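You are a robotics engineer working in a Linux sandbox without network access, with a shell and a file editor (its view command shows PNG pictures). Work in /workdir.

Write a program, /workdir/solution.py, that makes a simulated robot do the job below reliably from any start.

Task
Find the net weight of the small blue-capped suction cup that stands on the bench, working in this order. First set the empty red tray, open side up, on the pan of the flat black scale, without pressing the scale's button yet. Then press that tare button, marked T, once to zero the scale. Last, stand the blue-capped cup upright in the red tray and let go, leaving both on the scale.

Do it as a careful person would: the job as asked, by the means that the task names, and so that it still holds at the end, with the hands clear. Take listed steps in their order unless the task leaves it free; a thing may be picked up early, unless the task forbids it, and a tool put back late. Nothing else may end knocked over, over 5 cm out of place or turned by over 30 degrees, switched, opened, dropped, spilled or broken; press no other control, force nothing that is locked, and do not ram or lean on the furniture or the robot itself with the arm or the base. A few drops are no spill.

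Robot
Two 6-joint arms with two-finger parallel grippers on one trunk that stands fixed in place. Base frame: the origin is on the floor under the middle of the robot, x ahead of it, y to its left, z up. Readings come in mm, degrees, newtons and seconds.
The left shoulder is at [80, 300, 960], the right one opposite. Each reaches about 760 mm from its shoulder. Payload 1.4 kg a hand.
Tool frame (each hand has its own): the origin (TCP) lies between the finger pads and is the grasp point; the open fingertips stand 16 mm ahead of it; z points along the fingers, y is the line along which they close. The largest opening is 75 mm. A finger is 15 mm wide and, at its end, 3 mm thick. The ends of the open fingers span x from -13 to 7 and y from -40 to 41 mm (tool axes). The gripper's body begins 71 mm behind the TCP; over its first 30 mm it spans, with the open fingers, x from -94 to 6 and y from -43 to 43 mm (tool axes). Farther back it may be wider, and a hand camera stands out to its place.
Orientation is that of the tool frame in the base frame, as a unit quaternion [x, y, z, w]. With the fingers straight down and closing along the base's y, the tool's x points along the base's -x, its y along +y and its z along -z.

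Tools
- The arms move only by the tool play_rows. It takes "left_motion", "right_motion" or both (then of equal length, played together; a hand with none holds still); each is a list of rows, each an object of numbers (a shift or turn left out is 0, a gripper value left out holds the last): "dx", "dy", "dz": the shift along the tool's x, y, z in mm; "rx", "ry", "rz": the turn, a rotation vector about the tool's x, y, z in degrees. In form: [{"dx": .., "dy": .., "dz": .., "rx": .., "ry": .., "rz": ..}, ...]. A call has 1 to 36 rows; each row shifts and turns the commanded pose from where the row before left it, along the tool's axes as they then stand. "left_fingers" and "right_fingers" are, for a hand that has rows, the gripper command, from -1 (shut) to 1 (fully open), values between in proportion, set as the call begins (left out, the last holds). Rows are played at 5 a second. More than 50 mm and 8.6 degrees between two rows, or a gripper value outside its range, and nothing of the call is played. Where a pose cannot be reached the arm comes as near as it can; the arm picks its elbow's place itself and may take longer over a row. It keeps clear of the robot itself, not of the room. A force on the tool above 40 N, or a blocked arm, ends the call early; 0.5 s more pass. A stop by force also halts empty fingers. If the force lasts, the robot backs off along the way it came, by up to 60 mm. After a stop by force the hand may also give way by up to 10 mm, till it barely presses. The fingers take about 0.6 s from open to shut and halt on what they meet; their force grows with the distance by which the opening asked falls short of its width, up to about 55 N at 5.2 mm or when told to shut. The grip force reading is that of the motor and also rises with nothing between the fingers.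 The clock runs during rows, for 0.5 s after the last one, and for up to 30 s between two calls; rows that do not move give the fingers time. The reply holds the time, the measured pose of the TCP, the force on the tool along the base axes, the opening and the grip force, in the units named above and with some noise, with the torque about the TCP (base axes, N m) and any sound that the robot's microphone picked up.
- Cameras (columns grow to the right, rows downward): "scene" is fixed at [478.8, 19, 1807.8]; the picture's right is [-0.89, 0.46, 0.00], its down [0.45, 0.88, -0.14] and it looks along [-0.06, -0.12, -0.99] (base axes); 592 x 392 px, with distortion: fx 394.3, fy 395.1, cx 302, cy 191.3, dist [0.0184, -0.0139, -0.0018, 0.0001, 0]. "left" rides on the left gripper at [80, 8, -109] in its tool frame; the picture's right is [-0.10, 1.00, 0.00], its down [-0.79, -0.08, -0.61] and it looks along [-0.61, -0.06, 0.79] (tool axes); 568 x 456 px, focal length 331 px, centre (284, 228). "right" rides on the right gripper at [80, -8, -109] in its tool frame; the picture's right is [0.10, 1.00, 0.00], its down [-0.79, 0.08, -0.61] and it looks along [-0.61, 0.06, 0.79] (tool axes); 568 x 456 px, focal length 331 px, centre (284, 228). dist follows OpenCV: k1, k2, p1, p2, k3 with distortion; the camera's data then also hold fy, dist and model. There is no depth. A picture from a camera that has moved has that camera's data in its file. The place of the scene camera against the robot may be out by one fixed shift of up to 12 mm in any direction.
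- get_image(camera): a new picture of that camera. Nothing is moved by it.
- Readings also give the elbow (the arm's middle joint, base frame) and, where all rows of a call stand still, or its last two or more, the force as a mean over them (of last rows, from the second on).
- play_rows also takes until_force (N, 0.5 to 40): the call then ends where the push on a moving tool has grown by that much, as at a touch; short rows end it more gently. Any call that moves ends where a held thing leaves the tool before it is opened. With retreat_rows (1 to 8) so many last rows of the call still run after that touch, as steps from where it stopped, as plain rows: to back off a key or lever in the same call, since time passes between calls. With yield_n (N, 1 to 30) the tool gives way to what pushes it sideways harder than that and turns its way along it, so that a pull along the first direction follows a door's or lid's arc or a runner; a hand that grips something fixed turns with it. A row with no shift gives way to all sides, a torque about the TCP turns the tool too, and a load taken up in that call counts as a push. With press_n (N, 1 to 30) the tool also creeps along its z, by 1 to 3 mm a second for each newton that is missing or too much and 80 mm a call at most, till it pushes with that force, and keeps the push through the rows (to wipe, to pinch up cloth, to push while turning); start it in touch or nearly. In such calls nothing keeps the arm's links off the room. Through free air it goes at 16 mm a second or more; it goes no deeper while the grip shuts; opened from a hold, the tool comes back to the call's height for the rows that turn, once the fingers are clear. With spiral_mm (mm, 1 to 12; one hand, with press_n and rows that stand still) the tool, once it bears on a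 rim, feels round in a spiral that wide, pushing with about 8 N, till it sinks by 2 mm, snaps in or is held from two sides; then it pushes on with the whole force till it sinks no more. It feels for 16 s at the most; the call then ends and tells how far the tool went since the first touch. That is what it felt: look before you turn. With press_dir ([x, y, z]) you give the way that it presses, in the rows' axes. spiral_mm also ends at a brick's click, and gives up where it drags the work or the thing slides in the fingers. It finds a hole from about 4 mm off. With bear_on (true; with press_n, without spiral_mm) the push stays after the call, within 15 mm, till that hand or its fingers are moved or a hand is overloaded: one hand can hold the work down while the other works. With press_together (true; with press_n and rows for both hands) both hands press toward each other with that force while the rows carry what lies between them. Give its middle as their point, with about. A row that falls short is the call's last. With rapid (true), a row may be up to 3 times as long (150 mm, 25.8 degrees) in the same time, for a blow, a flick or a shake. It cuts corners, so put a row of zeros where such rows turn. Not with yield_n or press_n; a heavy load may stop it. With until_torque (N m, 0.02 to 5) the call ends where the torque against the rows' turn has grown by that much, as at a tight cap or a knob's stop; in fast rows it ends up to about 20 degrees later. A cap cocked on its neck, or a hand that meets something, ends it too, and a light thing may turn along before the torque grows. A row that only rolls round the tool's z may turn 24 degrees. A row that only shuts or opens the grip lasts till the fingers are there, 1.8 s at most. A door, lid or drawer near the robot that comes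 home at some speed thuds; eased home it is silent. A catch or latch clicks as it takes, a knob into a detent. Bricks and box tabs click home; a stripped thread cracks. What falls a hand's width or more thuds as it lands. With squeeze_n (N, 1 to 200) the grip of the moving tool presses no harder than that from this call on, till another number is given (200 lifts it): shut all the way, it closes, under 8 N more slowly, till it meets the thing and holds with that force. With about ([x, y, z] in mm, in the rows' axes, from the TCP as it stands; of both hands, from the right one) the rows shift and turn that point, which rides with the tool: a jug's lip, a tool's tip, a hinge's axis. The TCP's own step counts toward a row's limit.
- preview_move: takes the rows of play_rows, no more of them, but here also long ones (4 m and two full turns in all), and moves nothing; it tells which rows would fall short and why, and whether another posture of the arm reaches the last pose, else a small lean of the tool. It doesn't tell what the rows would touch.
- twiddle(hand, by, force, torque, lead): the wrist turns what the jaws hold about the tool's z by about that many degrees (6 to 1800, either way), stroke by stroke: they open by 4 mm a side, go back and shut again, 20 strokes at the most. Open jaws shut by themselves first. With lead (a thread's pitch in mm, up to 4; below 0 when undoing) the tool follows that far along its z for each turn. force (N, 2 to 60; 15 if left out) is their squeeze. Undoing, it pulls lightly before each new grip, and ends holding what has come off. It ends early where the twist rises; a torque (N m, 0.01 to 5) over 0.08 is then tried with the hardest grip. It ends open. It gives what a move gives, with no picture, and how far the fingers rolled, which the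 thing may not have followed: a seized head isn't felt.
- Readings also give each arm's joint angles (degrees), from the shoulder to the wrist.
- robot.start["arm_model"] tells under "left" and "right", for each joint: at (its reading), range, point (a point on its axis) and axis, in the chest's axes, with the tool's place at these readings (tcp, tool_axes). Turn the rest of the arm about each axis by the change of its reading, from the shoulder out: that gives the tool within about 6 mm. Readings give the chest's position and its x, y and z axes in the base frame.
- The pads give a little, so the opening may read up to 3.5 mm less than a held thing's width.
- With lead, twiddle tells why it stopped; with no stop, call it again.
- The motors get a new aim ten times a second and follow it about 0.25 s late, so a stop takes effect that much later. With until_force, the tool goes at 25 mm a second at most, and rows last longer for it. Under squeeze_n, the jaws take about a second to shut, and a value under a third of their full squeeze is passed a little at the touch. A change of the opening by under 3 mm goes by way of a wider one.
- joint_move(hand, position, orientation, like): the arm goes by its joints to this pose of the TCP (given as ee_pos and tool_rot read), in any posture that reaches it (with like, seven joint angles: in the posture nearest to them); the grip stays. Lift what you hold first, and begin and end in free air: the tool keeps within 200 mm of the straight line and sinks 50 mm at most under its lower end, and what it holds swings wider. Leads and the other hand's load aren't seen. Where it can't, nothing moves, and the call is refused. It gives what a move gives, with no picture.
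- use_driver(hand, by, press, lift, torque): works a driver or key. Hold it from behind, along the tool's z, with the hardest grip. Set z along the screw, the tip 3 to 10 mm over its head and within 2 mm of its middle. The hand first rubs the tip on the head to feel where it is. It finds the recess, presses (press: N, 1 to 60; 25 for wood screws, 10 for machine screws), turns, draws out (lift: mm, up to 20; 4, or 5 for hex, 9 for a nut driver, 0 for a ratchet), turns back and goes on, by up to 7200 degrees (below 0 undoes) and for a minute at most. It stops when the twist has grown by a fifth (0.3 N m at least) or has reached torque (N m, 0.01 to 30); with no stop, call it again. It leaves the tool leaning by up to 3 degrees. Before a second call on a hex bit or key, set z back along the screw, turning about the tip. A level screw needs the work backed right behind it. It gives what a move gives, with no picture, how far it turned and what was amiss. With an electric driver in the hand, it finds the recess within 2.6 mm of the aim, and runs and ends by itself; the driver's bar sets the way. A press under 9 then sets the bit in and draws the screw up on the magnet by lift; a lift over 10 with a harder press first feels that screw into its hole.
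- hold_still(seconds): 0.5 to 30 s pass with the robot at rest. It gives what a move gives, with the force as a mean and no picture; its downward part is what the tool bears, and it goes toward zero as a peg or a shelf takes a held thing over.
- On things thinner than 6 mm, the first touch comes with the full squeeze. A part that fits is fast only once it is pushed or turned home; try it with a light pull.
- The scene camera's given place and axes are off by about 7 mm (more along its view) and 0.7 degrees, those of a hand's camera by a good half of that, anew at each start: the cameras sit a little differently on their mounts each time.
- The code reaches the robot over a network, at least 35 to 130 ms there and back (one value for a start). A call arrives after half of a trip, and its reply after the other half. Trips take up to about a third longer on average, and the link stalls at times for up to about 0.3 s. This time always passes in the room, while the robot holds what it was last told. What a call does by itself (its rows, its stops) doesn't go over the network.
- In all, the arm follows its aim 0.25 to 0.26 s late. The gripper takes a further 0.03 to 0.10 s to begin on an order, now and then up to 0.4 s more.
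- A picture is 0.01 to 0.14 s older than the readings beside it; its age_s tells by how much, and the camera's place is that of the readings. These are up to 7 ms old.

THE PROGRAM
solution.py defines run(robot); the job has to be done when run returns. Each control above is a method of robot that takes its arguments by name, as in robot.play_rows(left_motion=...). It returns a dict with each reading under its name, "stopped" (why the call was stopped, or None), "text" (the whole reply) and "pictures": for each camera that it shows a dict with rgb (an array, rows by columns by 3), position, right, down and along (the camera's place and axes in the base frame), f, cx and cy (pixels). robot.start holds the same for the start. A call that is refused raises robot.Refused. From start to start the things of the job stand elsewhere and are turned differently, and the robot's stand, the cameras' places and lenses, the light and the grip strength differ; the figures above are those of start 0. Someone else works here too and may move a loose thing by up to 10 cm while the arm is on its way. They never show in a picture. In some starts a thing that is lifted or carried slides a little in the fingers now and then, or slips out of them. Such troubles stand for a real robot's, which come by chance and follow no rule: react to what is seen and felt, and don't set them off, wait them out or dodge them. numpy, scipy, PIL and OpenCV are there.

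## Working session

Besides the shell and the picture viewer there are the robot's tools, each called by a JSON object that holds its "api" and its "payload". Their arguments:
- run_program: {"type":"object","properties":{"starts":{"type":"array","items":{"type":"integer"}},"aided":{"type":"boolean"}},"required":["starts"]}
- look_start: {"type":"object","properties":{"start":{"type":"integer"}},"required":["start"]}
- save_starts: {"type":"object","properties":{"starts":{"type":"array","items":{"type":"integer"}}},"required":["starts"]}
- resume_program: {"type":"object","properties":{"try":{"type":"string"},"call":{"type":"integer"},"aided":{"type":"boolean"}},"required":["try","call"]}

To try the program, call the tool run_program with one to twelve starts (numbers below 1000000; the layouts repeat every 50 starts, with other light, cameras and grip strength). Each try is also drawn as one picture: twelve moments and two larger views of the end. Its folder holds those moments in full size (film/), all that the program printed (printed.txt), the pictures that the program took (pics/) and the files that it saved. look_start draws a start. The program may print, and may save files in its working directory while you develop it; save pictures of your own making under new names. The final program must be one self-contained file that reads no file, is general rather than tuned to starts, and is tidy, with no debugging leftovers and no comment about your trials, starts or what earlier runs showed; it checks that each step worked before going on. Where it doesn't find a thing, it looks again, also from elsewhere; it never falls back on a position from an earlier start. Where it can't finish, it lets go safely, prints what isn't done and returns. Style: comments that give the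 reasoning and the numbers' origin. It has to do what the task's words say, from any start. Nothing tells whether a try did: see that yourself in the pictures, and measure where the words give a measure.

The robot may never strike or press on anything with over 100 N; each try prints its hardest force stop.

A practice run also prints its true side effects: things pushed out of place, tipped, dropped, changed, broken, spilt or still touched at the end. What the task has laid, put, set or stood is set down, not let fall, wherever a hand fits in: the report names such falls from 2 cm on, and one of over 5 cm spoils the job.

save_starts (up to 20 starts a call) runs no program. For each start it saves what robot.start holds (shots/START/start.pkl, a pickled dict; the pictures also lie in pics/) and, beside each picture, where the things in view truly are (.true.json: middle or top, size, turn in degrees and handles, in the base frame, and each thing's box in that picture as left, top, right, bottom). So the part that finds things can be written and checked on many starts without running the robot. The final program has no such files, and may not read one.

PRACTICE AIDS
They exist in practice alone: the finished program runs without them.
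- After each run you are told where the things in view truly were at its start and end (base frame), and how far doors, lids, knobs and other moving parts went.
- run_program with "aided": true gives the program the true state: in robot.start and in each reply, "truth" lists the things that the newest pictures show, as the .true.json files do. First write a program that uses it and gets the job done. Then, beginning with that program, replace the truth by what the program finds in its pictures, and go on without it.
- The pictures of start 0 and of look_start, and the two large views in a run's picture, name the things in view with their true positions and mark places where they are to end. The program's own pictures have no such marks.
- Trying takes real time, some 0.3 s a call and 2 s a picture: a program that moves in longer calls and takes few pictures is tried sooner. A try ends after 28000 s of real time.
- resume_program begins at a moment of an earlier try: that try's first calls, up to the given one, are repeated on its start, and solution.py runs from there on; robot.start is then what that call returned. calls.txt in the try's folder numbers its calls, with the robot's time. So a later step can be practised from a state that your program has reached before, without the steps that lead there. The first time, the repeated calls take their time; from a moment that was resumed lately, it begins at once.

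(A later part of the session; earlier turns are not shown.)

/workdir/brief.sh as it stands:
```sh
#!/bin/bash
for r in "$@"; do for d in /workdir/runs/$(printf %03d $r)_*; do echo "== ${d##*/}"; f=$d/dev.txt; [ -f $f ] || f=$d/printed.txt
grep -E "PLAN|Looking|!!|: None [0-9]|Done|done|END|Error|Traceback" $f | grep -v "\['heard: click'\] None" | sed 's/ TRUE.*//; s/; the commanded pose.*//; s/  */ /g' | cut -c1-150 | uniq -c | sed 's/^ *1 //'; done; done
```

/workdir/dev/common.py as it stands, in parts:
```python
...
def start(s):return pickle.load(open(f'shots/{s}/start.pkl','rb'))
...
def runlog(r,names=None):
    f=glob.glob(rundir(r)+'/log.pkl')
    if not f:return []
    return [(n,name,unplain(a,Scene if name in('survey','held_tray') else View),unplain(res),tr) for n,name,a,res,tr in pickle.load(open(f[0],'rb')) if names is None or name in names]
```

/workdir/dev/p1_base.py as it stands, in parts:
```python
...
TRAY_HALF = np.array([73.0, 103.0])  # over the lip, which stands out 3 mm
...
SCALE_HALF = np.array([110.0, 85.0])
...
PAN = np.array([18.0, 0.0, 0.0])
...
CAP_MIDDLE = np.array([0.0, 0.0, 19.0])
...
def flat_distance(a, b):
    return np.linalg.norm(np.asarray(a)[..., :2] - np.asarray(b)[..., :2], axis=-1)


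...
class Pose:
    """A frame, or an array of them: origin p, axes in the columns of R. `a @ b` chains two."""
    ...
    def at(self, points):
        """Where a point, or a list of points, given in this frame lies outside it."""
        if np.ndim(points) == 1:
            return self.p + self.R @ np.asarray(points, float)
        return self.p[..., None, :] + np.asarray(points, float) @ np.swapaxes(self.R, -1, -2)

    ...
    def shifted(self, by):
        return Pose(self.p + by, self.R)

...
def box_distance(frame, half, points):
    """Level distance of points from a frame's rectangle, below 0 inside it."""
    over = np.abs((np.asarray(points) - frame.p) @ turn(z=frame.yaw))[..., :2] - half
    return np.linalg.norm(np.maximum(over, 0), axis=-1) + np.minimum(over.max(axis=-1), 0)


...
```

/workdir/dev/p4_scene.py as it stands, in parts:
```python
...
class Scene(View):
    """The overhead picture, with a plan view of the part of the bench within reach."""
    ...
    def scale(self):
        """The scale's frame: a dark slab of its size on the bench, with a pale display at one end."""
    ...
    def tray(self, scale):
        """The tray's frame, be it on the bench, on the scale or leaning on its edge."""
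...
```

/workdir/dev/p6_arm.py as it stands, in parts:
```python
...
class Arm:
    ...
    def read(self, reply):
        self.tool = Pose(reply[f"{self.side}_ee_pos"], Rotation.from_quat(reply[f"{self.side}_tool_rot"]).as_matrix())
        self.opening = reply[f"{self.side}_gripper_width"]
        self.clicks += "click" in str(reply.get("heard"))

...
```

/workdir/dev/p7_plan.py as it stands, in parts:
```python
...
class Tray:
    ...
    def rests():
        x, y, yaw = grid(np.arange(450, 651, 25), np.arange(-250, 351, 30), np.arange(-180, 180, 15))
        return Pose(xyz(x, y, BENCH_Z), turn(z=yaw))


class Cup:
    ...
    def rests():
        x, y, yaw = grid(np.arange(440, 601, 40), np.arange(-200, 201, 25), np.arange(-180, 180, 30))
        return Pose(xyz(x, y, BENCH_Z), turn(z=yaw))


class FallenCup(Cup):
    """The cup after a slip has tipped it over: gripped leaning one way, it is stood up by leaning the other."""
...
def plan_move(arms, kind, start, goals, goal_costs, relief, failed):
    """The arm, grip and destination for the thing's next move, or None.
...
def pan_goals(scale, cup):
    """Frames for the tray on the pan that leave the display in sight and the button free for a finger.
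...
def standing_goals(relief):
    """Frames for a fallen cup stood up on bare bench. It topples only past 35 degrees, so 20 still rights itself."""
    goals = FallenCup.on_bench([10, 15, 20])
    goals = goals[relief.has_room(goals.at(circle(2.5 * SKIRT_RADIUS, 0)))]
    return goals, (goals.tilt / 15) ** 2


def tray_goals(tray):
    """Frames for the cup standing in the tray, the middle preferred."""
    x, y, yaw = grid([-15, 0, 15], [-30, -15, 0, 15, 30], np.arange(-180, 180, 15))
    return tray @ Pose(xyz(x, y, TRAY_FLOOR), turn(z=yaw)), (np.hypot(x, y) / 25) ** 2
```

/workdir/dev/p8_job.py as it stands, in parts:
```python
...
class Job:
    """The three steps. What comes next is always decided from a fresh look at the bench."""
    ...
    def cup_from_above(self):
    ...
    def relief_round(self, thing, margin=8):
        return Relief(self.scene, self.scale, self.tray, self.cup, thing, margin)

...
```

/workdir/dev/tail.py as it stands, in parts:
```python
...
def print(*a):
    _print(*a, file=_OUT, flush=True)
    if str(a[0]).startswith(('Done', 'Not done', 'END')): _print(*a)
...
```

View /workdir/runs/017_start68/film.png

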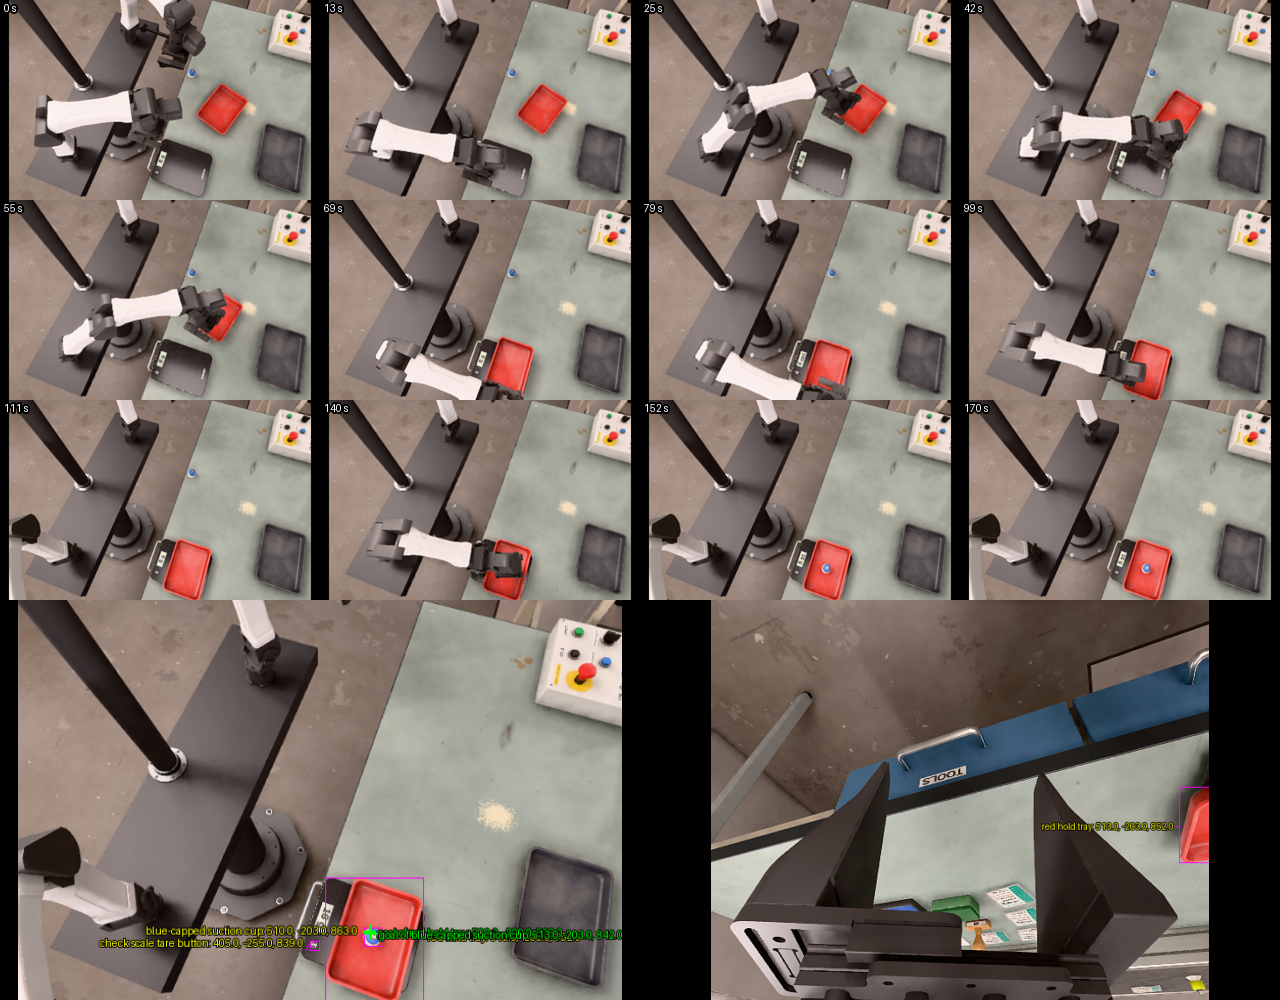

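{"api": "run_program", "payload": {"starts": [74,75,76,77,78,79,80,81,82,83,84,85]}}

```text
start 74: the program ran to its end; ended at 177 s after 95 calls; force stops 0; side effects: none; picture: runs/018_start74/film.png
truly, at the start (base frame, mm): red hold tray middle [513.0, -35.0, 834.0], turned -93.0 degrees; check scale pan top [585.0, -250.0, 838.0], turned -90.0 degrees; check scale tare button middle [481.0, -305.0, 839.0], slid to -0.0 (shut 0.0, open 2.0); blue-capped suction cup middle [589.0, 195.0, 841.0], turned 132.0 degrees; red hold tray top [513.0, -35.0, 824.0], turned -93.0 degrees; check scale middle [567.0, -250.0, 829.0], turned -90.0 degrees; spares drawer middle [562.0, -232.0, 701.0], slid to 0.0 (shut 0.0, open 340.0)
truly, at the end (base frame, mm): red hold tray middle [586.0, -252.0, 852.0], turned -170.0 degrees; check scale pan top [585.0, -250.0, 838.0], turned -90.0 degrees; check scale tare button middle [481.0, -305.0, 839.0], slid to -0.0 (shut 0.0, open 2.0); blue-capped suction cup middle [585.0, -248.0, 863.0], turned 98.0 degrees; red hold tray top [586.0, -252.0, 842.0], turned -170.0 degrees
truly, parts that move: check scale tare button slides from 0 (shut) to 2 (open) mm: -0 at the start, -0 to 2 on the way, -0 at the end; spares drawer slides from 0 (shut) to 340 (open) mm: 0 at the start, 0 to 0 on the way, 0 at the end; tool drawer slides from 0 (shut) to 340 (open) mm: 0 at the start, 0 to 0 on the way, 0 at the end
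Done. The cup's net weight is 16 g.
END calls 95 time 177.4

start 75: the program ran to its end; ended at 197 s after 105 calls; force stops 0; side effects: none; picture: runs/018_start75/film.png
truly, at the start (base frame, mm): red hold tray middle [666.0, 128.0, 834.0], turned -46.0 degrees; check scale pan top [548.0, -113.0, 838.0], turned -90.0 degrees; check scale tare button middle [444.0, -168.0, 839.0], slid to -0.0 (shut 0.0, open 2.0); blue-capped suction cup middle [401.0, 241.0, 841.0], turned -76.0 degrees; red hold tray top [666.0, 128.0, 824.0], turned -46.0 degrees; check scale middle [530.0, -113.0, 829.0], turned -90.0 degrees; spares drawer middle [562.0, -182.0, 701.0], slid to 0.0 (shut 0.0, open 340.0)
truly, at the end (base frame, mm): red hold tray middle [552.0, -119.0, 852.0], turned -1.0 degrees; check scale pan top [548.0, -113.0, 838.0], turned -90.0 degrees; check scale tare button middle [444.0, -168.0, 839.0], slid to -0.0 (shut 0.0, open 2.0); blue-capped suction cup middle [542.0, -104.0, 863.0], turned -102.0 degrees; red hold tray top [552.0, -119.0, 842.0], turned -1.0 degrees
truly, parts that move: check scale tare button slides from 0 (shut) to 2 (open) mm: -0 at the start, -0 to 2 on the way, -0 at the end; spares drawer slides from 0 (shut) to 340 (open) mm: 0 at the start, 0 to 0 on the way, 0 at the end; emergency stop slides from 0 (shut) to 8 (open) mm: 0 at the start, 0 to 0 on the way, 0 at the end; belt stop button slides from 0 (shut) to 4 (open) mm: -0 at the start, -0 to -0 on the way, -0 at the end; belt direction switch turns from 0 (shut) to 60 (open) degrees: 0 at the start, 0 to 0 on the way, 0 at the end
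Done. The cup's net weight is 16 g.
END calls 105 time 197.1

start 76: the program ran to its end; ended at 149 s after 79 calls; force stops 0; side effects: none; picture: runs/018_start76/film.png
truly, at the start (base frame, mm): red hold tray middle [458.0, 83.0, 834.0], turned -92.0 degrees; check scale pan top [548.0, -91.0, 838.0], turned -90.0 degrees; check scale tare button middle [444.0, -146.0, 839.0], slid to -0.0 (shut 0.0, open 2.0); blue-capped suction cup middle [463.0, 315.0, 841.0], turned 33.0 degrees; red hold tray top [458.0, 83.0, 824.0], turned -92.0 degrees; check scale middle [530.0, -91.0, 829.0], turned -90.0 degrees
truly, at the end (base frame, mm): red hold tray middle [555.0, -90.0, 852.0], turned -166.0 degrees; check scale pan top [548.0, -91.0, 838.0], turned -90.0 degrees; check scale tare button middle [444.0, -146.0, 839.0], slid to -0.0 (shut 0.0, open 2.0); blue-capped suction cup middle [546.0, -60.0, 863.0], turned 2.0 degrees; red hold tray top [555.0, -90.0, 842.0], turned -166.0 degrees
truly, parts that move: check scale tare button slides from 0 (shut) to 2 (open) mm: -0 at the start, -0 to 2 on the way, -0 at the end; spares drawer slides from 0 (shut) to 340 (open) mm: 0 at the start, 0 to 0 on the way, 0 at the end; emergency stop slides from 0 (shut) to 8 (open) mm: 0 at the start, 0 to 0 on the way, 0 at the end; belt stop button slides from 0 (shut) to 4 (open) mm: -0 at the start, -0 to -0 on the way, -0 at the end
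Done. The cup's net weight is 16 g.
END calls 79 time 148.9

start 77: the program ran to its end; ended at 142 s after 75 calls; force stops 0; side effects: none; picture: runs/018_start77/film.png
truly, at the start (base frame, mm): red hold tray middle [598.0, 92.0, 834.0], turned 70.0 degrees; check scale pan top [548.0, -108.0, 838.0], turned -90.0 degrees; check scale tare button middle [444.0, -163.0, 839.0], slid to -0.0 (shut 0.0, open 2.0); blue-capped suction cup middle [545.0, 321.0, 841.0], turned 143.0 degrees; red hold tray top [598.0, 92.0, 824.0], turned 70.0 degrees; check scale middle [530.0, -108.0, 829.0], turned -90.0 degrees; spares drawer middle [562.0, -182.0, 701.0], slid to 0.0 (shut 0.0, open 340.0)
truly, at the end (base frame, mm): red hold tray middle [556.0, -112.0, 852.0], turned 5.0 degrees; check scale pan top [548.0, -108.0, 838.0], turned -90.0 degrees; check scale tare button middle [444.0, -163.0, 839.0], slid to -0.0 (shut 0.0, open 2.0); blue-capped suction cup middle [555.0, -98.0, 863.0], turned 104.0 degrees; red hold tray top [556.0, -112.0, 842.0], turned 5.0 degrees
truly, parts that move: check scale tare button slides from 0 (shut) to 2 (open) mm: -0 at the start, -0 to 2 on the way, -0 at the end; spares drawer slides from 0 (shut) to 340 (open) mm: 0 at the start, 0 to 0 on the way, 0 at the end; emergency stop slides from 0 (shut) to 8 (open) mm: 0 at the start, 0 to 0 on the way, 0 at the end; belt stop button slides from 0 (shut) to 4 (open) mm: -0 at the start, -0 to -0 on the way, -0 at the end; count reset button slides from 0 (shut) to 4 (open) mm: -0 at the start, -0 to -0 on the way, -0 at the end; belt start button slides from 0 (shut) to 4 (open) mm: -0 at the start, -0 to -0 on the way, -0 at the end; belt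 direction switch turns from 0 (shut) to 60 (open) degrees: 0 at the start, 0 to 0 on the way, 0 at the end
Done. The cup's net weight is 16 g.
END calls 75 time 142.0

start 78: the program ran to its end; ended at 181 s after 99 calls; force stops 0; side effects: none; picture: runs/018_start78/film.png
truly, at the start (base frame, mm): red hold tray middle [635.0, 107.0, 834.0], turned 25.0 degrees; check scale pan top [548.0, -190.0, 838.0], turned -90.0 degrees; check scale tare button middle [444.0, -245.0, 839.0], slid to -0.0 (shut 0.0, open 2.0); blue-capped suction cup middle [410.0, 240.0, 841.0], turned -38.0 degrees; red hold tray top [635.0, 107.0, 824.0], turned 25.0 degrees; check scale middle [530.0, -190.0, 829.0], turned -90.0 degrees
truly, at the end (base frame, mm): red hold tray middle [556.0, -196.0, 852.0], turned 0.0 degrees; check scale pan top [548.0, -190.0, 838.0], turned -90.0 degrees; check scale tare button middle [444.0, -245.0, 839.0], slid to -0.0 (shut 0.0, open 2.0); blue-capped suction cup middle [556.0, -192.0, 863.0], turned -84.0 degrees; red hold tray top [556.0, -196.0, 842.0], turned 0.0 degrees
truly, parts that move: check scale tare button slides from 0 (shut) to 2 (open) mm: -0 at the start, -0 to 2 on the way, -0 at the end; spares drawer slides from 0 (shut) to 340 (open) mm: 0 at the start, 0 to 0 on the way, 0 at the end; emergency stop slides from 0 (shut) to 8 (open) mm: 0 at the start, 0 to 0 on the way, 0 at the end; belt stop button slides from 0 (shut) to 4 (open) mm: -0 at the start, -0 to -0 on the way, -0 at the end; belt direction switch turns from 0 (shut) to 60 (open) degrees: 0 at the start, 0 to 0 on the way, 0 at the end; count reset button slides from 0 (shut) to 4 (open) mm: -0 at the start, -0 to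 -0 on the way, -0 at the end
Done. The cup's net weight is 16 g.
END calls 99 time 180.8

start 79: the program ran to its end; ended at 182 s after 98 calls; force stops 0; side effects: none; picture: runs/018_start79/film.png
truly, at the start (base frame, mm): red hold tray middle [623.0, 60.0, 834.0], turned -117.0 degrees; check scale pan top [548.0, -166.0, 838.0], turned -90.0 degrees; check scale tare button middle [444.0, -221.0, 839.0], slid to -0.0 (shut 0.0, open 2.0); blue-capped suction cup middle [422.0, 329.0, 841.0], turned 78.0 degrees; red hold tray top [623.0, 60.0, 824.0], turned -117.0 degrees; check scale middle [530.0, -166.0, 829.0], turned -90.0 degrees
truly, at the end (base frame, mm): red hold tray middle [552.0, -167.0, 852.0], turned -175.0 degrees; check scale pan top [548.0, -166.0, 838.0], turned -90.0 degrees; check scale tare button middle [444.0, -221.0, 839.0], slid to -0.0 (shut 0.0, open 2.0); blue-capped suction cup middle [553.0, -163.0, 863.0], turned 40.0 degrees; red hold tray top [552.0, -167.0, 842.0], turned -175.0 degrees
truly, parts that move: check scale tare button slides from 0 (shut) to 2 (open) mm: -0 at the start, -0 to 2 on the way, -0 at the end; spares drawer slides from 0 (shut) to 340 (open) mm: 0 at the start, 0 to 0 on the way, 0 at the end; tool drawer slides from 0 (shut) to 340 (open) mm: 0 at the start, 0 to 0 on the way, 0 at the end; emergency stop slides from 0 (shut) to 8 (open) mm: 0 at the start, 0 to 0 on the way, 0 at the end; belt stop button slides from 0 (shut) to 4 (open) mm: -0 at the start, -0 to -0 on the way, -0 at the end
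Done. The cup's net weight is 16 g.
END calls 98 time 182.2

start 80: the program ran to its end; ended at 177 s after 96 calls; force stops 0; side effects: none; picture: runs/018_start80/film.png
truly, at the start (base frame, mm): red hold tray middle [617.0, 51.0, 834.0], turned -150.0 degrees; check scale pan top [548.0, -200.0, 838.0], turned -90.0 degrees; check scale tare button middle [444.0, -255.0, 839.0], slid to -0.0 (shut 0.0, open 2.0); blue-capped suction cup middle [450.0, 104.0, 841.0], turned -91.0 degrees; red hold tray top [617.0, 51.0, 824.0], turned -150.0 degrees; check scale middle [530.0, -200.0, 829.0], turned -90.0 degrees; spares drawer middle [562.0, -132.0, 701.0], slid to 0.0 (shut 0.0, open 340.0)
truly, at the end (base frame, mm): red hold tray middle [554.0, -203.0, 852.0], turned -180.0 degrees; check scale pan top [548.0, -200.0, 838.0], turned -90.0 degrees; check scale tare button middle [444.0, -255.0, 839.0], slid to -0.0 (shut 0.0, open 2.0); blue-capped suction cup middle [554.0, -202.0, 863.0], turned -120.0 degrees; red hold tray top [554.0, -203.0, 842.0], turned -180.0 degrees
truly, parts that move: check scale tare button slides from 0 (shut) to 2 (open) mm: -0 at the start, -0 to 2 on the way, -0 at the end; spares drawer slides from 0 (shut) to 340 (open) mm: 0 at the start, 0 to 0 on the way, 0 at the end; tool drawer slides from 0 (shut) to 340 (open) mm: 0 at the start, 0 to 0 on the way, 0 at the end
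Done. The cup's net weight is 16 g.
END calls 96 time 176.6

start 81: the program ran to its end; ended at 141 s after 79 calls; force stops 0; side effects: none; picture: runs/018_start81/film.png
truly, at the start (base frame, mm): red hold tray middle [500.0, -148.0, 834.0], turned 78.0 degrees; check scale pan top [548.0, -398.0, 838.0], turned -90.0 degrees; check scale tare button middle [444.0, -453.0, 839.0], slid to -0.0 (shut 0.0, open 2.0); blue-capped suction cup middle [543.0, -6.0, 841.0], turned -66.0 degrees; red hold tray top [500.0, -148.0, 824.0], turned 78.0 degrees; check scale middle [530.0, -398.0, 829.0], turned -90.0 degrees; spares drawer middle [562.0, -182.0, 701.0], slid to 0.0 (shut 0.0, open 340.0)
truly, at the end (base frame, mm): red hold tray middle [548.0, -398.0, 852.0], turned 0.0 degrees; check scale pan top [548.0, -398.0, 838.0], turned -90.0 degrees; check scale tare button middle [444.0, -453.0, 839.0], slid to -0.0 (shut 0.0, open 2.0); blue-capped suction cup middle [550.0, -393.0, 863.0], turned -111.0 degrees; red hold tray top [548.0, -398.0, 842.0], turned 0.0 degrees; check scale middle [530.0, -398.0, 829.0], turned -90.0 degrees
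truly, parts that move: check scale tare button slides from 0 (shut) to 2 (open) mm: -0 at the start, -0 to 2 on the way, -0 at the end; spares drawer slides from 0 (shut) to 340 (open) mm: 0 at the start, 0 to 0 on the way, 0 at the end; tool drawer slides from 0 (shut) to 340 (open) mm: 0 at the start, 0 to 0 on the way, 0 at the end
Done. The cup's net weight is 16 g.
END calls 79 time 140.6

start 82: the program ran to its end; ended at 187 s after 103 calls; force stops 0; side effects: none; picture: runs/018_start82/film.png
truly, at the start (base frame, mm): red hold tray middle [666.0, 9.0, 834.0], turned -111.0 degrees; check scale pan top [602.0, -200.0, 838.0], turned -90.0 degrees; check scale tare button middle [498.0, -255.0, 839.0], slid to -0.0 (shut 0.0, open 2.0); blue-capped suction cup middle [500.0, 163.0, 841.0], turned 5.0 degrees; red hold tray top [666.0, 9.0, 824.0], turned -111.0 degrees; check scale middle [584.0, -200.0, 829.0], turned -90.0 degrees
truly, at the end (base frame, mm): red hold tray middle [603.0, -201.0, 852.0], turned 180.0 degrees; check scale pan top [602.0, -200.0, 838.0], turned -90.0 degrees; check scale tare button middle [498.0, -255.0, 839.0], slid to -0.0 (shut 0.0, open 2.0); blue-capped suction cup middle [605.0, -199.0, 863.0], turned -25.0 degrees; red hold tray top [603.0, -201.0, 842.0], turned 180.0 degrees
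truly, parts that move: check scale tare button slides from 0 (shut) to 2 (open) mm: -0 at the start, -0 to 2 on the way, -0 at the end; spares drawer slides from 0 (shut) to 340 (open) mm: 0 at the start, 0 to 0 on the way, 0 at the end; tool drawer slides from 0 (shut) to 340 (open) mm: 0 at the start, 0 to 0 on the way, 0 at the end
Done. The cup's net weight is 16 g.
END calls 103 time 186.9

start 83: the program ran to its end; ended at 138 s after 77 calls; force stops 0; side effects: none; picture: runs/018_start83/film.png
truly, at the start (base frame, mm): red hold tray middle [604.0, 16.0, 834.0], turned -93.0 degrees; check scale pan top [548.0, -247.0, 838.0], turned -90.0 degrees; check scale tare button middle [444.0, -302.0, 839.0], slid to -0.0 (shut 0.0, open 2.0); blue-capped suction cup middle [433.0, 26.0, 841.0], turned -160.0 degrees; red hold tray top [604.0, 16.0, 824.0], turned -93.0 degrees; check scale middle [530.0, -247.0, 829.0], turned -90.0 degrees; spares drawer middle [562.0, -182.0, 701.0], slid to 0.0 (shut 0.0, open 340.0)
truly, at the end (base frame, mm): red hold tray middle [549.0, -248.0, 852.0], turned -180.0 degrees; check scale pan top [548.0, -247.0, 838.0], turned -90.0 degrees; check scale tare button middle [444.0, -302.0, 839.0], slid to -0.0 (shut 0.0, open 2.0); blue-capped suction cup middle [551.0, -242.0, 863.0], turned 170.0 degrees; red hold tray top [549.0, -248.0, 842.0], turned -180.0 degrees; check scale middle [530.0, -247.0, 829.0], turned -90.0 degrees
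truly, parts that move: check scale tare button slides from 0 (shut) to 2 (open) mm: -0 at the start, -0 to 2 on the way, -0 at the end; spares drawer slides from 0 (shut) to 340 (open) mm: 0 at the start, 0 to 0 on the way, 0 at the end; tool drawer slides from 0 (shut) to 340 (open) mm: 0 at the start, 0 to 0 on the way, 0 at the end
Done. The cup's net weight is 16 g.
END calls 77 time 138.5

start 84: the program ran to its end; ended at 233 s after 128 calls; force stops 0; side effects: none; picture: runs/018_start84/film.png
truly, at the start (base frame, mm): red hold tray middle [600.0, 50.0, 834.0], turned -167.0 degrees; check scale pan top [548.0, -173.0, 838.0], turned -90.0 degrees; check scale tare button middle [444.0, -228.0, 839.0], slid to -0.0 (shut 0.0, open 2.0); blue-capped suction cup middle [489.0, 262.0, 841.0], turned 160.0 degrees; red hold tray top [600.0, 50.0, 824.0], turned -167.0 degrees; check scale middle [530.0, -173.0, 829.0], turned -90.0 degrees; spares drawer middle [562.0, -82.0, 701.0], slid to 0.0 (shut 0.0, open 340.0)
truly, at the end (base frame, mm): red hold tray middle [551.0, -176.0, 852.0], turned -179.0 degrees; check scale pan top [548.0, -173.0, 838.0], turned -90.0 degrees; check scale tare button middle [444.0, -228.0, 839.0], slid to -0.0 (shut 0.0, open 2.0); blue-capped suction cup middle [556.0, -175.0, 863.0], turned 117.0 degrees; red hold tray top [551.0, -176.0, 842.0], turned -179.0 degrees
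truly, parts that move: check scale tare button slides from 0 (shut) to 2 (open) mm: -0 at the start, -0 to 2 on the way, -0 at the end; spares drawer slides from 0 (shut) to 340 (open) mm: 0 at the start, 0 to 0 on the way, 0 at the end; tool drawer slides from 0 (shut) to 340 (open) mm: 0 at the start, 0 to 0 on the way, 0 at the end
Done. The cup's net weight is 16 g.
END calls 128 time 233.3

start 85: the program did not end by itself; ended at 38 s after 20 calls; force stops 0; side effects: none; picture: runs/018_start85/film.png
truly, at the start (base frame, mm): red hold tray middle [566.0, -7.0, 834.0], turned -165.0 degrees; check scale pan top [498.0, -347.0, 838.0], turned -90.0 degrees; check scale tare button middle [394.0, -402.0, 839.0], slid to -0.0 (shut 0.0, open 2.0); blue-capped suction cup middle [455.0, 175.0, 841.0], turned 4.0 degrees; red hold tray top [566.0, -7.0, 824.0], turned -165.0 degrees; check scale middle [480.0, -347.0, 829.0], turned -90.0 degrees; spares drawer middle [512.0, -182.0, 701.0], slid to 0.0 (shut 0.0, open 340.0)
truly, at the end (base frame, mm): red hold tray middle [529.0, -72.0, 834.0], turned -165.0 degrees; check scale pan top [498.0, -347.0, 838.0], turned -90.0 degrees; check scale tare button middle [394.0, -402.0, 839.0], slid to -0.0 (shut 0.0, open 2.0); blue-capped suction cup middle [455.0, 175.0, 841.0], turned 4.0 degrees; red hold tray top [529.0, -72.0, 824.0], turned -165.0 degrees; check scale middle [480.0, -347.0, 829.0], turned -90.0 degrees; tool drawer middle [512.0, -612.0, 701.0], slid to 0.0 (shut 0.0, open 340.0)
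truly, parts that move: check scale tare button slides from 0 (shut) to 2 (open) mm: -0 at the start, -0 to -0 on the way, -0 at the end; spares drawer slides from 0 (shut) to 340 (open) mm: 0 at the start, 0 to 0 on the way, 0 at the end; tool drawer slides from 0 (shut) to 340 (open) mm: 0 at the start, 0 to 0 on the way, 0 at the end
```

```bash
cd /workdir; ls -la runs/018_start85 runs/018_start84; cat runs/018_start85/printed.txt; echo ---; cut -c1-200 runs/018_start85/dev.txt; echo ---; cut -c1-200 runs/018_start85/calls.txt
```

```text
runs/018_start84:
total 18320
drwxr-xr-x  4 agent agent     4096 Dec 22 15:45 .
drwxr-xr-x 94 agent agent     4096 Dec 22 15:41 ..
-rw-r--r--  1 agent agent     2651 Jan  1  1970 calls.txt
-rw-r--r--  1 agent agent    14639 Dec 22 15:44 dev.txt
drwxr-xr-x  2 agent agent     4096 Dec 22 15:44 film
-rw-r--r--  1 agent agent  1407043 Jan  1  1970 film.png
-rw-r--r--  1 agent agent    61998 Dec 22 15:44 joints.pkl
-rw-r--r--  1 agent agent 17155108 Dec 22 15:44 log.pkl
drwxr-xr-x  2 agent agent     4096 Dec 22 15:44 pics
-rw-r--r--  1 agent agent       61 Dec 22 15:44 printed.txt
-rw-r--r--  1 agent agent    82273 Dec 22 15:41 solution.py

runs/018_start85:
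total 1340
drwxr-xr-x  4 agent agent    4096 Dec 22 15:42 .
drwxr-xr-x 94 agent agent    4096 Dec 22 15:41 ..
-rw-r--r--  1 agent agent     386 Jan  1  1970 calls.txt
-rw-r--r--  1 agent agent    2276 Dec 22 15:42 dev.txt
drwxr-xr-x  2 agent agent    4096 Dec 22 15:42 film
-rw-r--r--  1 agent agent 1261100 Jan  1  1970 film.png
drwxr-xr-x  2 agent agent    4096 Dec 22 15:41 pics
-rw-r--r--  1 agent agent       0 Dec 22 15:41 printed.txt
-rw-r--r--  1 agent agent   82273 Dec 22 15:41 solution.py
---
     [1] t4.0 l to [ 203.7  505.  1000. ] yaw27.5 tilt10.0 err[-0.2 -0.6 -1.8] F[2.4, 1.9, 1.8] w74.8 lw56
     [2] t6.6 r to [ 203.5 -504.6 1000. ] yaw-27.5 tilt10.0 err[-1.  2. -1.] F[2.2, -0.8, 2.8] w74.9 lw56
SURVEY [3] t6.6 scale [ 488.  -348.6  838. ] yaw0.4 tilt0.0 (1.90) tray [572.9  -5.8 820. ] yaw15.0 tilt0.0 cup [459.7 178.7 820. ] yaw0.0 tilt0.0 shift None
     [4] t9.7 r to [ 203.5 -504.6 1000. ] yaw-13.8 tilt30.0 err[-0.2 -0.2  0.3] F[1.8, -2.1, 1.7] w74.9 lw101
     [6] t11.2 r to [ 203.5 -504.6 1000. ] yaw-13.8 tilt40.0 err[-0.5  0.2 -0.2] F[2.0, -1.4, 1.8] w74.9 lw124
     [8] t13.7 r to [ 382.1 -377.6  940. ] yaw-4.6 tilt15.0 err[ 0.9 -1.6 -0.1] F[-5.1, 0.9, -1.8] w74.9 lw132
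  [9] close_scale: [ 484.3 -351.6  841.6] yaw2.5 tilt4.5 d[-3.6 -3.   3.6] 0.1s
  calib right [  0.1  -0.   -0.   -3.1  -1.7   2.2 -16.4   6.5  -0.8]
  [9] read_display: 0 0.0s
     [10] t16.3 r to [ 203.5 -504.6 1000. ] yaw-27.5 tilt10.0 err[0.6 0.3 1.4] F[-0.7, 1.2, -0.7] w74.9 lw56
SURVEY [11] t16.3 scale [ 471.6 -342.1  838. ] yaw0.4 tilt0.0 (1.92) tray [556.5   0.7 820. ] yaw15.0 tilt0.0 cup [443.3 185.2 820. ] yaw0.0 tilt0.0 shift [-16.4   6.5  -0. ]
PLAN tray right grip [ -0.  -96.5  24. ] yaw-0.0 tilt31.0 end [ 492.6 -342.   838. ] yaw0.4 tilt0.0 3.9s
     [12] t25.9 r to [ 545.4 -121.1  942. ] yaw16.5 tilt33.8 err[-0.8 -0.5  1.4] F[-1.1, -0.4, 0.3] w74.9 lw61
  [13] close_tray: [572.   -2.2 825. ] yaw16.1 tilt4.5 d[-4.4  1.8  2.6] 0.1s
  calib right [ 0.1 -0.2 -0.  -3.  -1.9  2.5 -1.8  1.5 -0.4]
     [14] t28.1 r to [597.  -93.9 889.1] yaw16.5 tilt33.6 err[-0.3  0.1  2. ] F[-9.7, -3.8, -1.9] w74.9 lw27
     [15] fingers 42.0 -> 41.8 f0.1 at [596.6 -93.9 891.4]
  [16] close_tray: [533.3 -65.  823.7] yaw15.4 tilt3.9 d[-38.7 -62.8  -1.3] 0.1s
Looking again: the tray is not where it was seen before.
     [17] t31.6 r to [596.6 -93.9 940. ] yaw16.6 tilt33.7 err[0.3 0.7 1.1] F[-8.5, -3.3, -2.5] w41.8 lw10
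     [18] fingers 75.0 -> 74.9 f0.1 at [597.  -93.3 939. ]
     [19] t37.9 r to [ 203.5 -504.6 1000. ] yaw-27.5 tilt10.0 err[-1.7 -0.7 -1.9] F[3.4, -4.5, 1.4] w74.9 lw56
SURVEY [20] t37.9 scale [ 471.6 -342.1  838. ] yaw0.4 tilt0.0 (1.92) tray [519.8 -64.5 820. ] yaw14.7 tilt0.0 cup [443.4 185.1 820. ] yaw0.0 tilt0.0 shift [-16.4   6.5  -0. ]
---
1 4.0 s play_rows
2 6.6 s play_rows
3 6.6 s get_image
4 9.7 s play_rows
5 9.8 s get_image
6 11.2 s play_rows
7 11.3 s get_image
8 13.7 s play_rows
9 13.7 s get_image
10 16.3 s play_rows
11 16.4 s get_image
12 25.9 s play_rows
13 26.0 s get_image
14 28.1 s play_rows
15 29.8 s play_rows
16 29.9 s get_image
17 31.6 s play_rows
18 33.1 s play_rows
19 37.9 s play_rows
20 38.0 s get_image
```

View /workdir/runs/018_start85/film.png

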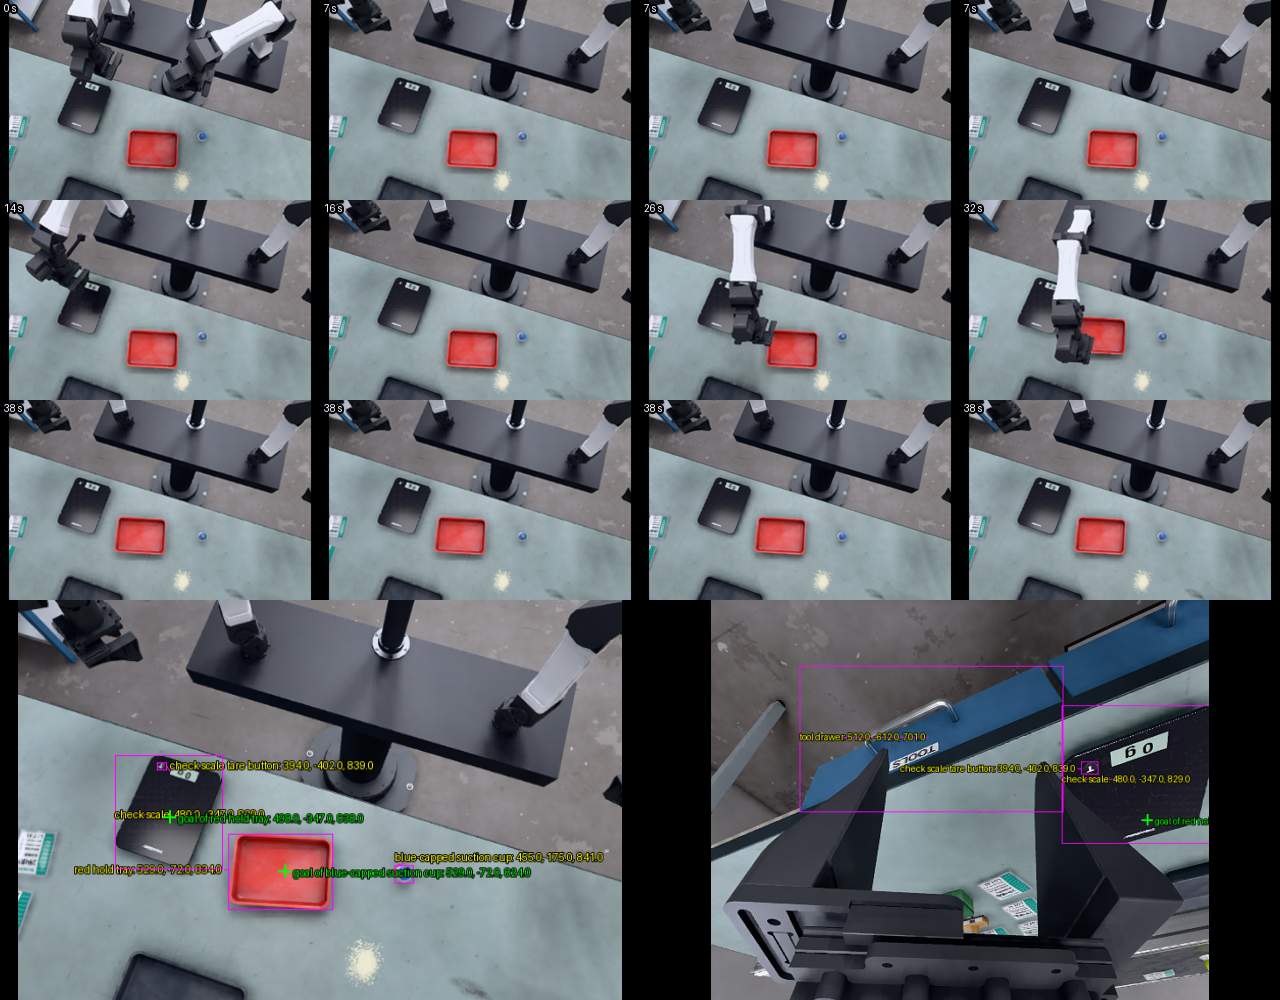

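```bash
cd /workdir && ls runs/018_start85/pics; free -m; cat /sys/fs/cgroup/memory.max /sys/fs/cgroup/memory.events /sys/fs/cgroup/memory.peak 2>/dev/null; nproc; df -h /workdir | tail -1; cat dev/replay.py | head -40; ls shots | head -50 | tr '\n' ' '
```

```text
000_left.json
000_left.png
000_right.json
000_right.png
000_scene.json
000_scene.png
004_scene.json
004_scene.png
006_right.json
006_right.png
008_right.json
008_right.png
011_right.json
011_right.png
013_scene.json
013_scene.png
016_right.json
016_right.png
019_right.json
019_right.png
025_scene.json
025_scene.png
               total        used        free      shared  buff/cache   available
Mem:            3984         338        3403          13         466        3646
Swap:              0           0           0
2
/dev/vda        252G  4.1G   78G   5% /
exec(open('dev/common.py').read())
import sys
quiet='-q' in sys.argv;args=[a for a in sys.argv[1:] if a!='-q']
names=args[0].split(',');tot=bad=0
for r in runs(args[1:]):
    for n,name,a,res,tr in runlog(r,names):
        new=globals()[name](*a);tot+=1;bad+=new is None
        f=lambda P:f'{P.p} y{P.yaw:.1f} t{P.tilt:.1f}' if isinstance(P,Pose) else str(P)
        same=(isinstance(new,Pose) and isinstance(res,Pose) and np.abs(new.p-res.p).max()<2.5) or (isinstance(new,int) and new==res)
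        if not(quiet and same):print(r,n,name,'old',f(res),'new',f(new))
print(tot,'looks',bad,'none')
0 1 10 11 12 13 14 15 16 17 18 19 2 20 21 22 23 24 25 26 27 28 29 3 30 31 32 33 34 35 36 37 38 39 4 5 6 7 8 9 
```

```bash
cd /workdir && cat dev/common.py; cat > dev/mem.py <<'E'
import json,pickle,resource,time,sys,tracemalloc
from PIL import Image
import subprocess
src=subprocess.check_output("cat dev/p[0-9]_*.py | grep -v '#DEV'",shell=True).decode()
exec(src)
def rss(): return resource.getrusage(resource.RUSAGE_SELF).ru_maxrss//1024
def pic(p):
    d=json.load(open(p+'.json')); d['rgb']=np.array(Image.open(p+'.png').convert('RGB')); return d
class R: start=pickle.load(open('shots/35/start.pkl','rb'))
job=Job(R); print('base',rss())
d=pic('runs/018_start85/pics/025_scene'); print(d.keys())
job.scene=Scene(d,np.array([-16.4,6.5,0])); job.scale=job.scene.scale(); job.tray=job.scene.tray(job.scale); job.cup=job.cup_from_above()
print('survey',rss())
t=time.time(); r=plan_move(job.arms,Tray,job.tray,*pan_goals(job.scale,job.cup),job.relief_round(job.tray),[]); print('tray',rss(),time.time()-t,r[0].side,r[1].p,r[1].tilt,r[2].p,r[2].yaw)
job.tray=job.scale@Pose(PAN)
t=time.time(); r=plan_move(job.arms,Cup,job.cup,*tray_goals(job.tray),job.relief_round(job.cup),[]); print('cup',rss(),time.time()-t,r[0].side,r[1].p,r[1].tilt,r[2].p,r[2].yaw)
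job.cup=FallenCup.rests()[700]; rel=job.relief_round(job.cup)
t=time.time(); r=plan_move(job.arms,FallenCup,job.cup,*standing_goals(rel),rel,[]); print('fallen',rss(),time.time()-t,r and (r[0].side,r[1].p,r[1].tilt,r[2].p,r[2].yaw))
E
python3 dev/mem.py
```

```text
import glob,pickle,json,time
for f in sorted(glob.glob('dev/p[0-9]_*.py')):exec(open(f).read())
from PIL import Image
np.set_printoptions(suppress=True,linewidth=200,precision=2)
def toolpose(rep,side):return Pose(rep[side+'_ee_pos'],Rotation.from_quat(rep[side+'_tool_rot']).as_matrix())
def start(s):return pickle.load(open(f'shots/{s}/start.pkl','rb'))
def truths(s):
    return [t for c in ['scene','left','right'] for t in json.load(open(f'shots/{s}/pics/000_{c}.true.json'))['things']]
def tpose(tr,name):
    n={'tray':'red hold tray','cup':'blue-capped suction cup','scale':'check scale'}[name]
    for t in tr:
        if t['name']==n and 'centre' in t:
            if name=='scale':return Pose([*t['centre'][:2],838],turn(z=t['yaw']+90))
            return Pose([*t['centre'][:2],t['foot_top_z'][0]],turn(z=t['yaw']))
def probeviews(run,s):
    last=start(s);cams={k:HandCamera(k) for k in('left','right')}
    L=pickle.load(open(f'runs/{run}/log.pkl','rb'))
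    for _ in range(2):
        out=[]
        for tag,c,rep in L:
            if 'time' in rep:last=rep
            if c in cams and c in rep['pictures']:
                T=toolpose(last,c);out.append((tag,c,cams[c].view(rep['pictures'][c],T,last[c+'_gripper_width']),T,rep['truth']))
    print({k:(c.place,c.tip_scores) for k,c in cams.items()})
    return out
def draw(v,polys=(),pts=(),k=1):
    im=cv2.resize(v.rgb.clip(0,255).astype(np.uint8),None,fx=k,fy=k,interpolation=cv2.INTER_CUBIC)
    cv2.drawContours(im,[c*k for c in cv2.findContours(1-v.hidden,cv2.RETR_LIST,cv2.CHAIN_APPROX_NONE)[0]],-1,(255,0,255),1)
    for p in polys:cv2.polylines(im,[np.round(((p+.5)*k-.5)*8).astype(np.int32)],True,(0,255,0),1,cv2.LINE_AA,3)
    for p in pts:cv2.circle(im,tuple(np.round((p+.5)*k-.5).astype(int)),1,(255,255,0),-1)
    return im
def tile(ims,out,cols=3):
    h=max(i.shape[0] for i in ims);w=max(i.shape[1] for i in ims)
    W=np.zeros((h*((len(ims)+cols-1)//cols),w*cols,3),np.uint8)
    for i,im in enumerate(ims):W[i//cols*h:i//cols*h+im.shape[0],i%cols*w:i%cols*w+im.shape[1]]=im
    Image.fromarray(W).save(out)
def unplain(x,cls=View):
    if isinstance(x,tuple) and x and isinstance(x[0],str):
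        if x[0]=='Pose':return Pose(x[1],x[2])
        if x[0]=='View':
            d=x[1];im=cv2.imdecode(d['png'],-1)
            v=cls(dict(rgb=im[...,:3],position=d['position'],right=d['axes'][0],down=d['axes'][1],along=d['axes'][2],f=d['focal'][0],fy=d['focal'][1],cx=d['centre'][0]+.5,cy=d['centre'][1]+.5,dist=d['dist']))
            v.hidden=im[...,3].copy();return v
    if isinstance(x,list):return [unplain(y,cls) for y in x]
    return x
def rundir(r):
    a=str(r).split('_');return f'runs/{int(a[0]):03d}_start'+(a[1] if len(a)>1 else '*')
def runs(args):
    out=[]
    for a in args:
        if '_' in a:out.append(a);continue
        for k in range(int(a.split('-')[0]),int(a.split('-')[-1])+1):out+=[f"{k}_{d.split('start')[1]}" for d in sorted(glob.glob(rundir(k)))]
    return out
def runlog(r,names=None):
    f=glob.glob(rundir(r)+'/log.pkl')
    if not f:return []
    return [(n,name,unplain(a,Scene if name in('survey','held_tray') else View),unplain(res),tr) for n,name,a,res,tr in pickle.load(open(f[0],'rb')) if names is None or name in names]
base 98
dict_keys(['position', 'right', 'down', 'along', 'f', 'cx', 'cy', 'fy', 'dist', 'model', 'age_s', 'rgb'])
survey 120
tray 1006 3.779130220413208 right [-2.14273044e-14 -9.65000000e+01  2.40000000e+01] 158.52033679552557 [ 492.52866869 -341.96809629  838.        ] 0.39946371885798726
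cup 1006 1.5172178745269775 right [ 0.  0. 23.] 140.00000000000003 [ 489.5287416  -341.98901199  842.        ] -44.60053628114201
fallen 1006 0.40686464309692383 None
```

```bash
cd /workdir && cat >> dev/mem.py <<'E'
print(job.cup.p,job.cup.yaw,job.tray.p)
rng=np.random.default_rng(0); rs=FallenCup.rests(); n=ok=0
for i in rng.permutation(len(rs.p))[:70]:
    job.cup=rs[i].shifted([rng.uniform(-20,60),0,0])
    if box_distance(job.tray,TRAY_HALF,job.cup.p)<45 or box_distance(job.scale,SCALE_HALF,job.cup.p)<45: continue
    rel=job.relief_round(job.cup); r=plan_move(job.arms,FallenCup,job.cup,*standing_goals(rel),rel,[]); n+=1; ok+=r is not None
    if r is None: print('none',job.cup.p.round(),round(job.cup.yaw))
print(ok,n,rss())
E
python3 dev/mem.py | tail -n +6
```

```text
fallen 179 0.4306979179382324 None
[ 524.44635482 -252.121931    837.98770007] 140.0 [ 489.5287416  -341.98901199  838.        ]
none [575.  56. 838.] -60
none [609.  34. 838.] 160
none [572. 101. 838.] 80
none [ 548. -154.  838.] -160
none [475. -21. 838.] -100
none [490.  59. 838.] -100
none [588. 139. 838.] -100
none [ 583. -126.  838.] 160
none [584. 301. 838.] 100
none [562. -92. 838.] 140
none [ 487. -136.  838.] 120
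none [ 624. -160.  838.] -180
none [ 535. -104.  838.] -60
none [ 508. -108.  838.] -40
none [ 536. -166.  838.] 20
none [608. -52. 838.] 140
none [ 604. -200.  838.] -180
none [ 585. -136.  838.] 60
none [ 575. -194.  838.] -160
none [553. -86. 838.] 160
none [486. -56. 838.] 60
none [511. -52. 838.] 140
none [ 460. -120.  838.] -180
none [467. -74. 838.] -160
35 59 179
```

```bash
cd /workdir && cat > dev/t20.py <<'E'
exec(open('dev/common.py').read())
import sys
class R: start=start(34)
job=Job(R)
L=runlog('18_84',['survey'])
for n,name,a,res,tr in L:
    if flat_distance(res[1].p,res[0].at(PAN))<20: break
job.scene=a[0]; job.scale,job.tray,cup=res; print(job.tray.p,cup.p)
rng=np.random.default_rng(0); rs=FallenCup.rests(); n=ok=0
for i in rng.permutation(len(rs.p))[:160]:
    job.cup=rs[i].shifted([rng.uniform(-30,60),0,0])
    if box_distance(job.tray,TRAY_HALF,job.cup.p)<45 or box_distance(job.scale,SCALE_HALF,job.cup.p)<45: continue
    for m in (8,2,-4):
        rel=job.relief_round(job.cup,m); r=plan_move(job.arms,FallenCup,job.cup,*standing_goals(job.relief_round(job.cup)),rel,[])
        if r: break
    n+=1; ok+=r is not None
    if r is None: print('none',job.cup.at(CAP_MIDDLE).round(),round(job.cup.yaw))
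print(ok,n)
E
python3 dev/t20.py
```

```text
[ 550.32 -170.34  838.  ] [479.63 272.   820.  ]
none [571. 120. 836.] 80
none [581. 120. 836.] -100
none [604.  40. 836.] 40
94 97
```

```bash
cd /workdir && for d in runs/01[678]_*; do echo -n "$(grep -c 'heard: click' $d/dev.txt) "; done; echo; grep -h "heard" runs/01[678]_*/dev.txt | sed 's/ *!! [0-9]* //' | sort | uniq -c; grep -h read_display runs/01[678]_*/dev.txt | awk '{print $3}' | sort | uniq -c; python3 - <<'E'
import json,glob,collections
c=collections.Counter()
for s in range(40):
    xs={round(t['centre'][0]) for cam in ('scene','left','right') for t in json.load(open(f'/workdir/shots/{s}/pics/000_{cam}.true.json'))['things'] if 'drawer' in t['name'] and 'centre' in t}
    c[tuple(xs)]+=1
print(c)
E
grep -h " touch" runs/01[678]_*/dev.txt | sed 's/.*F\[\(.*\)\] w.*/\1/' | awk -F, '{f=sqrt($1*$1+$2*$2+$3*$3); if(f>m)m=f} END{print "max touch force",m}'; ./brief.sh 18 | grep -v -E "^Done|^END|^PLAN"
```

```text
1 1 1 1 1 1 1 1 1 1 1 1 1 1 1 1 1 1 1 1 1 1 1 1 1 1 1 1 1 1 1 1 1 1 1 0 
     35 ['heard: click'] None
     71 0
     35 16
     35 160
Counter({(562,): 33, (): 4, (512,): 3})
max touch force 13.2371
== 018_start74
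== 018_start75
Looking again: the tray is not where it was seen before.
== 018_start76
== 018_start77
== 018_start78
== 018_start79
== 018_start80
== 018_start81
== 018_start82
Looking again: the cup is not where it was seen before.
== 018_start83
== 018_start84
Looking again: the tray is not where it was seen before.
 !! 32 [] stopped in row 4 (right hand): the held thing left the tool
Looking again: stopped in row 4 (right hand): the held thing left the tool
== 018_start85
Looking again: the tray is not where it was seen before.
```

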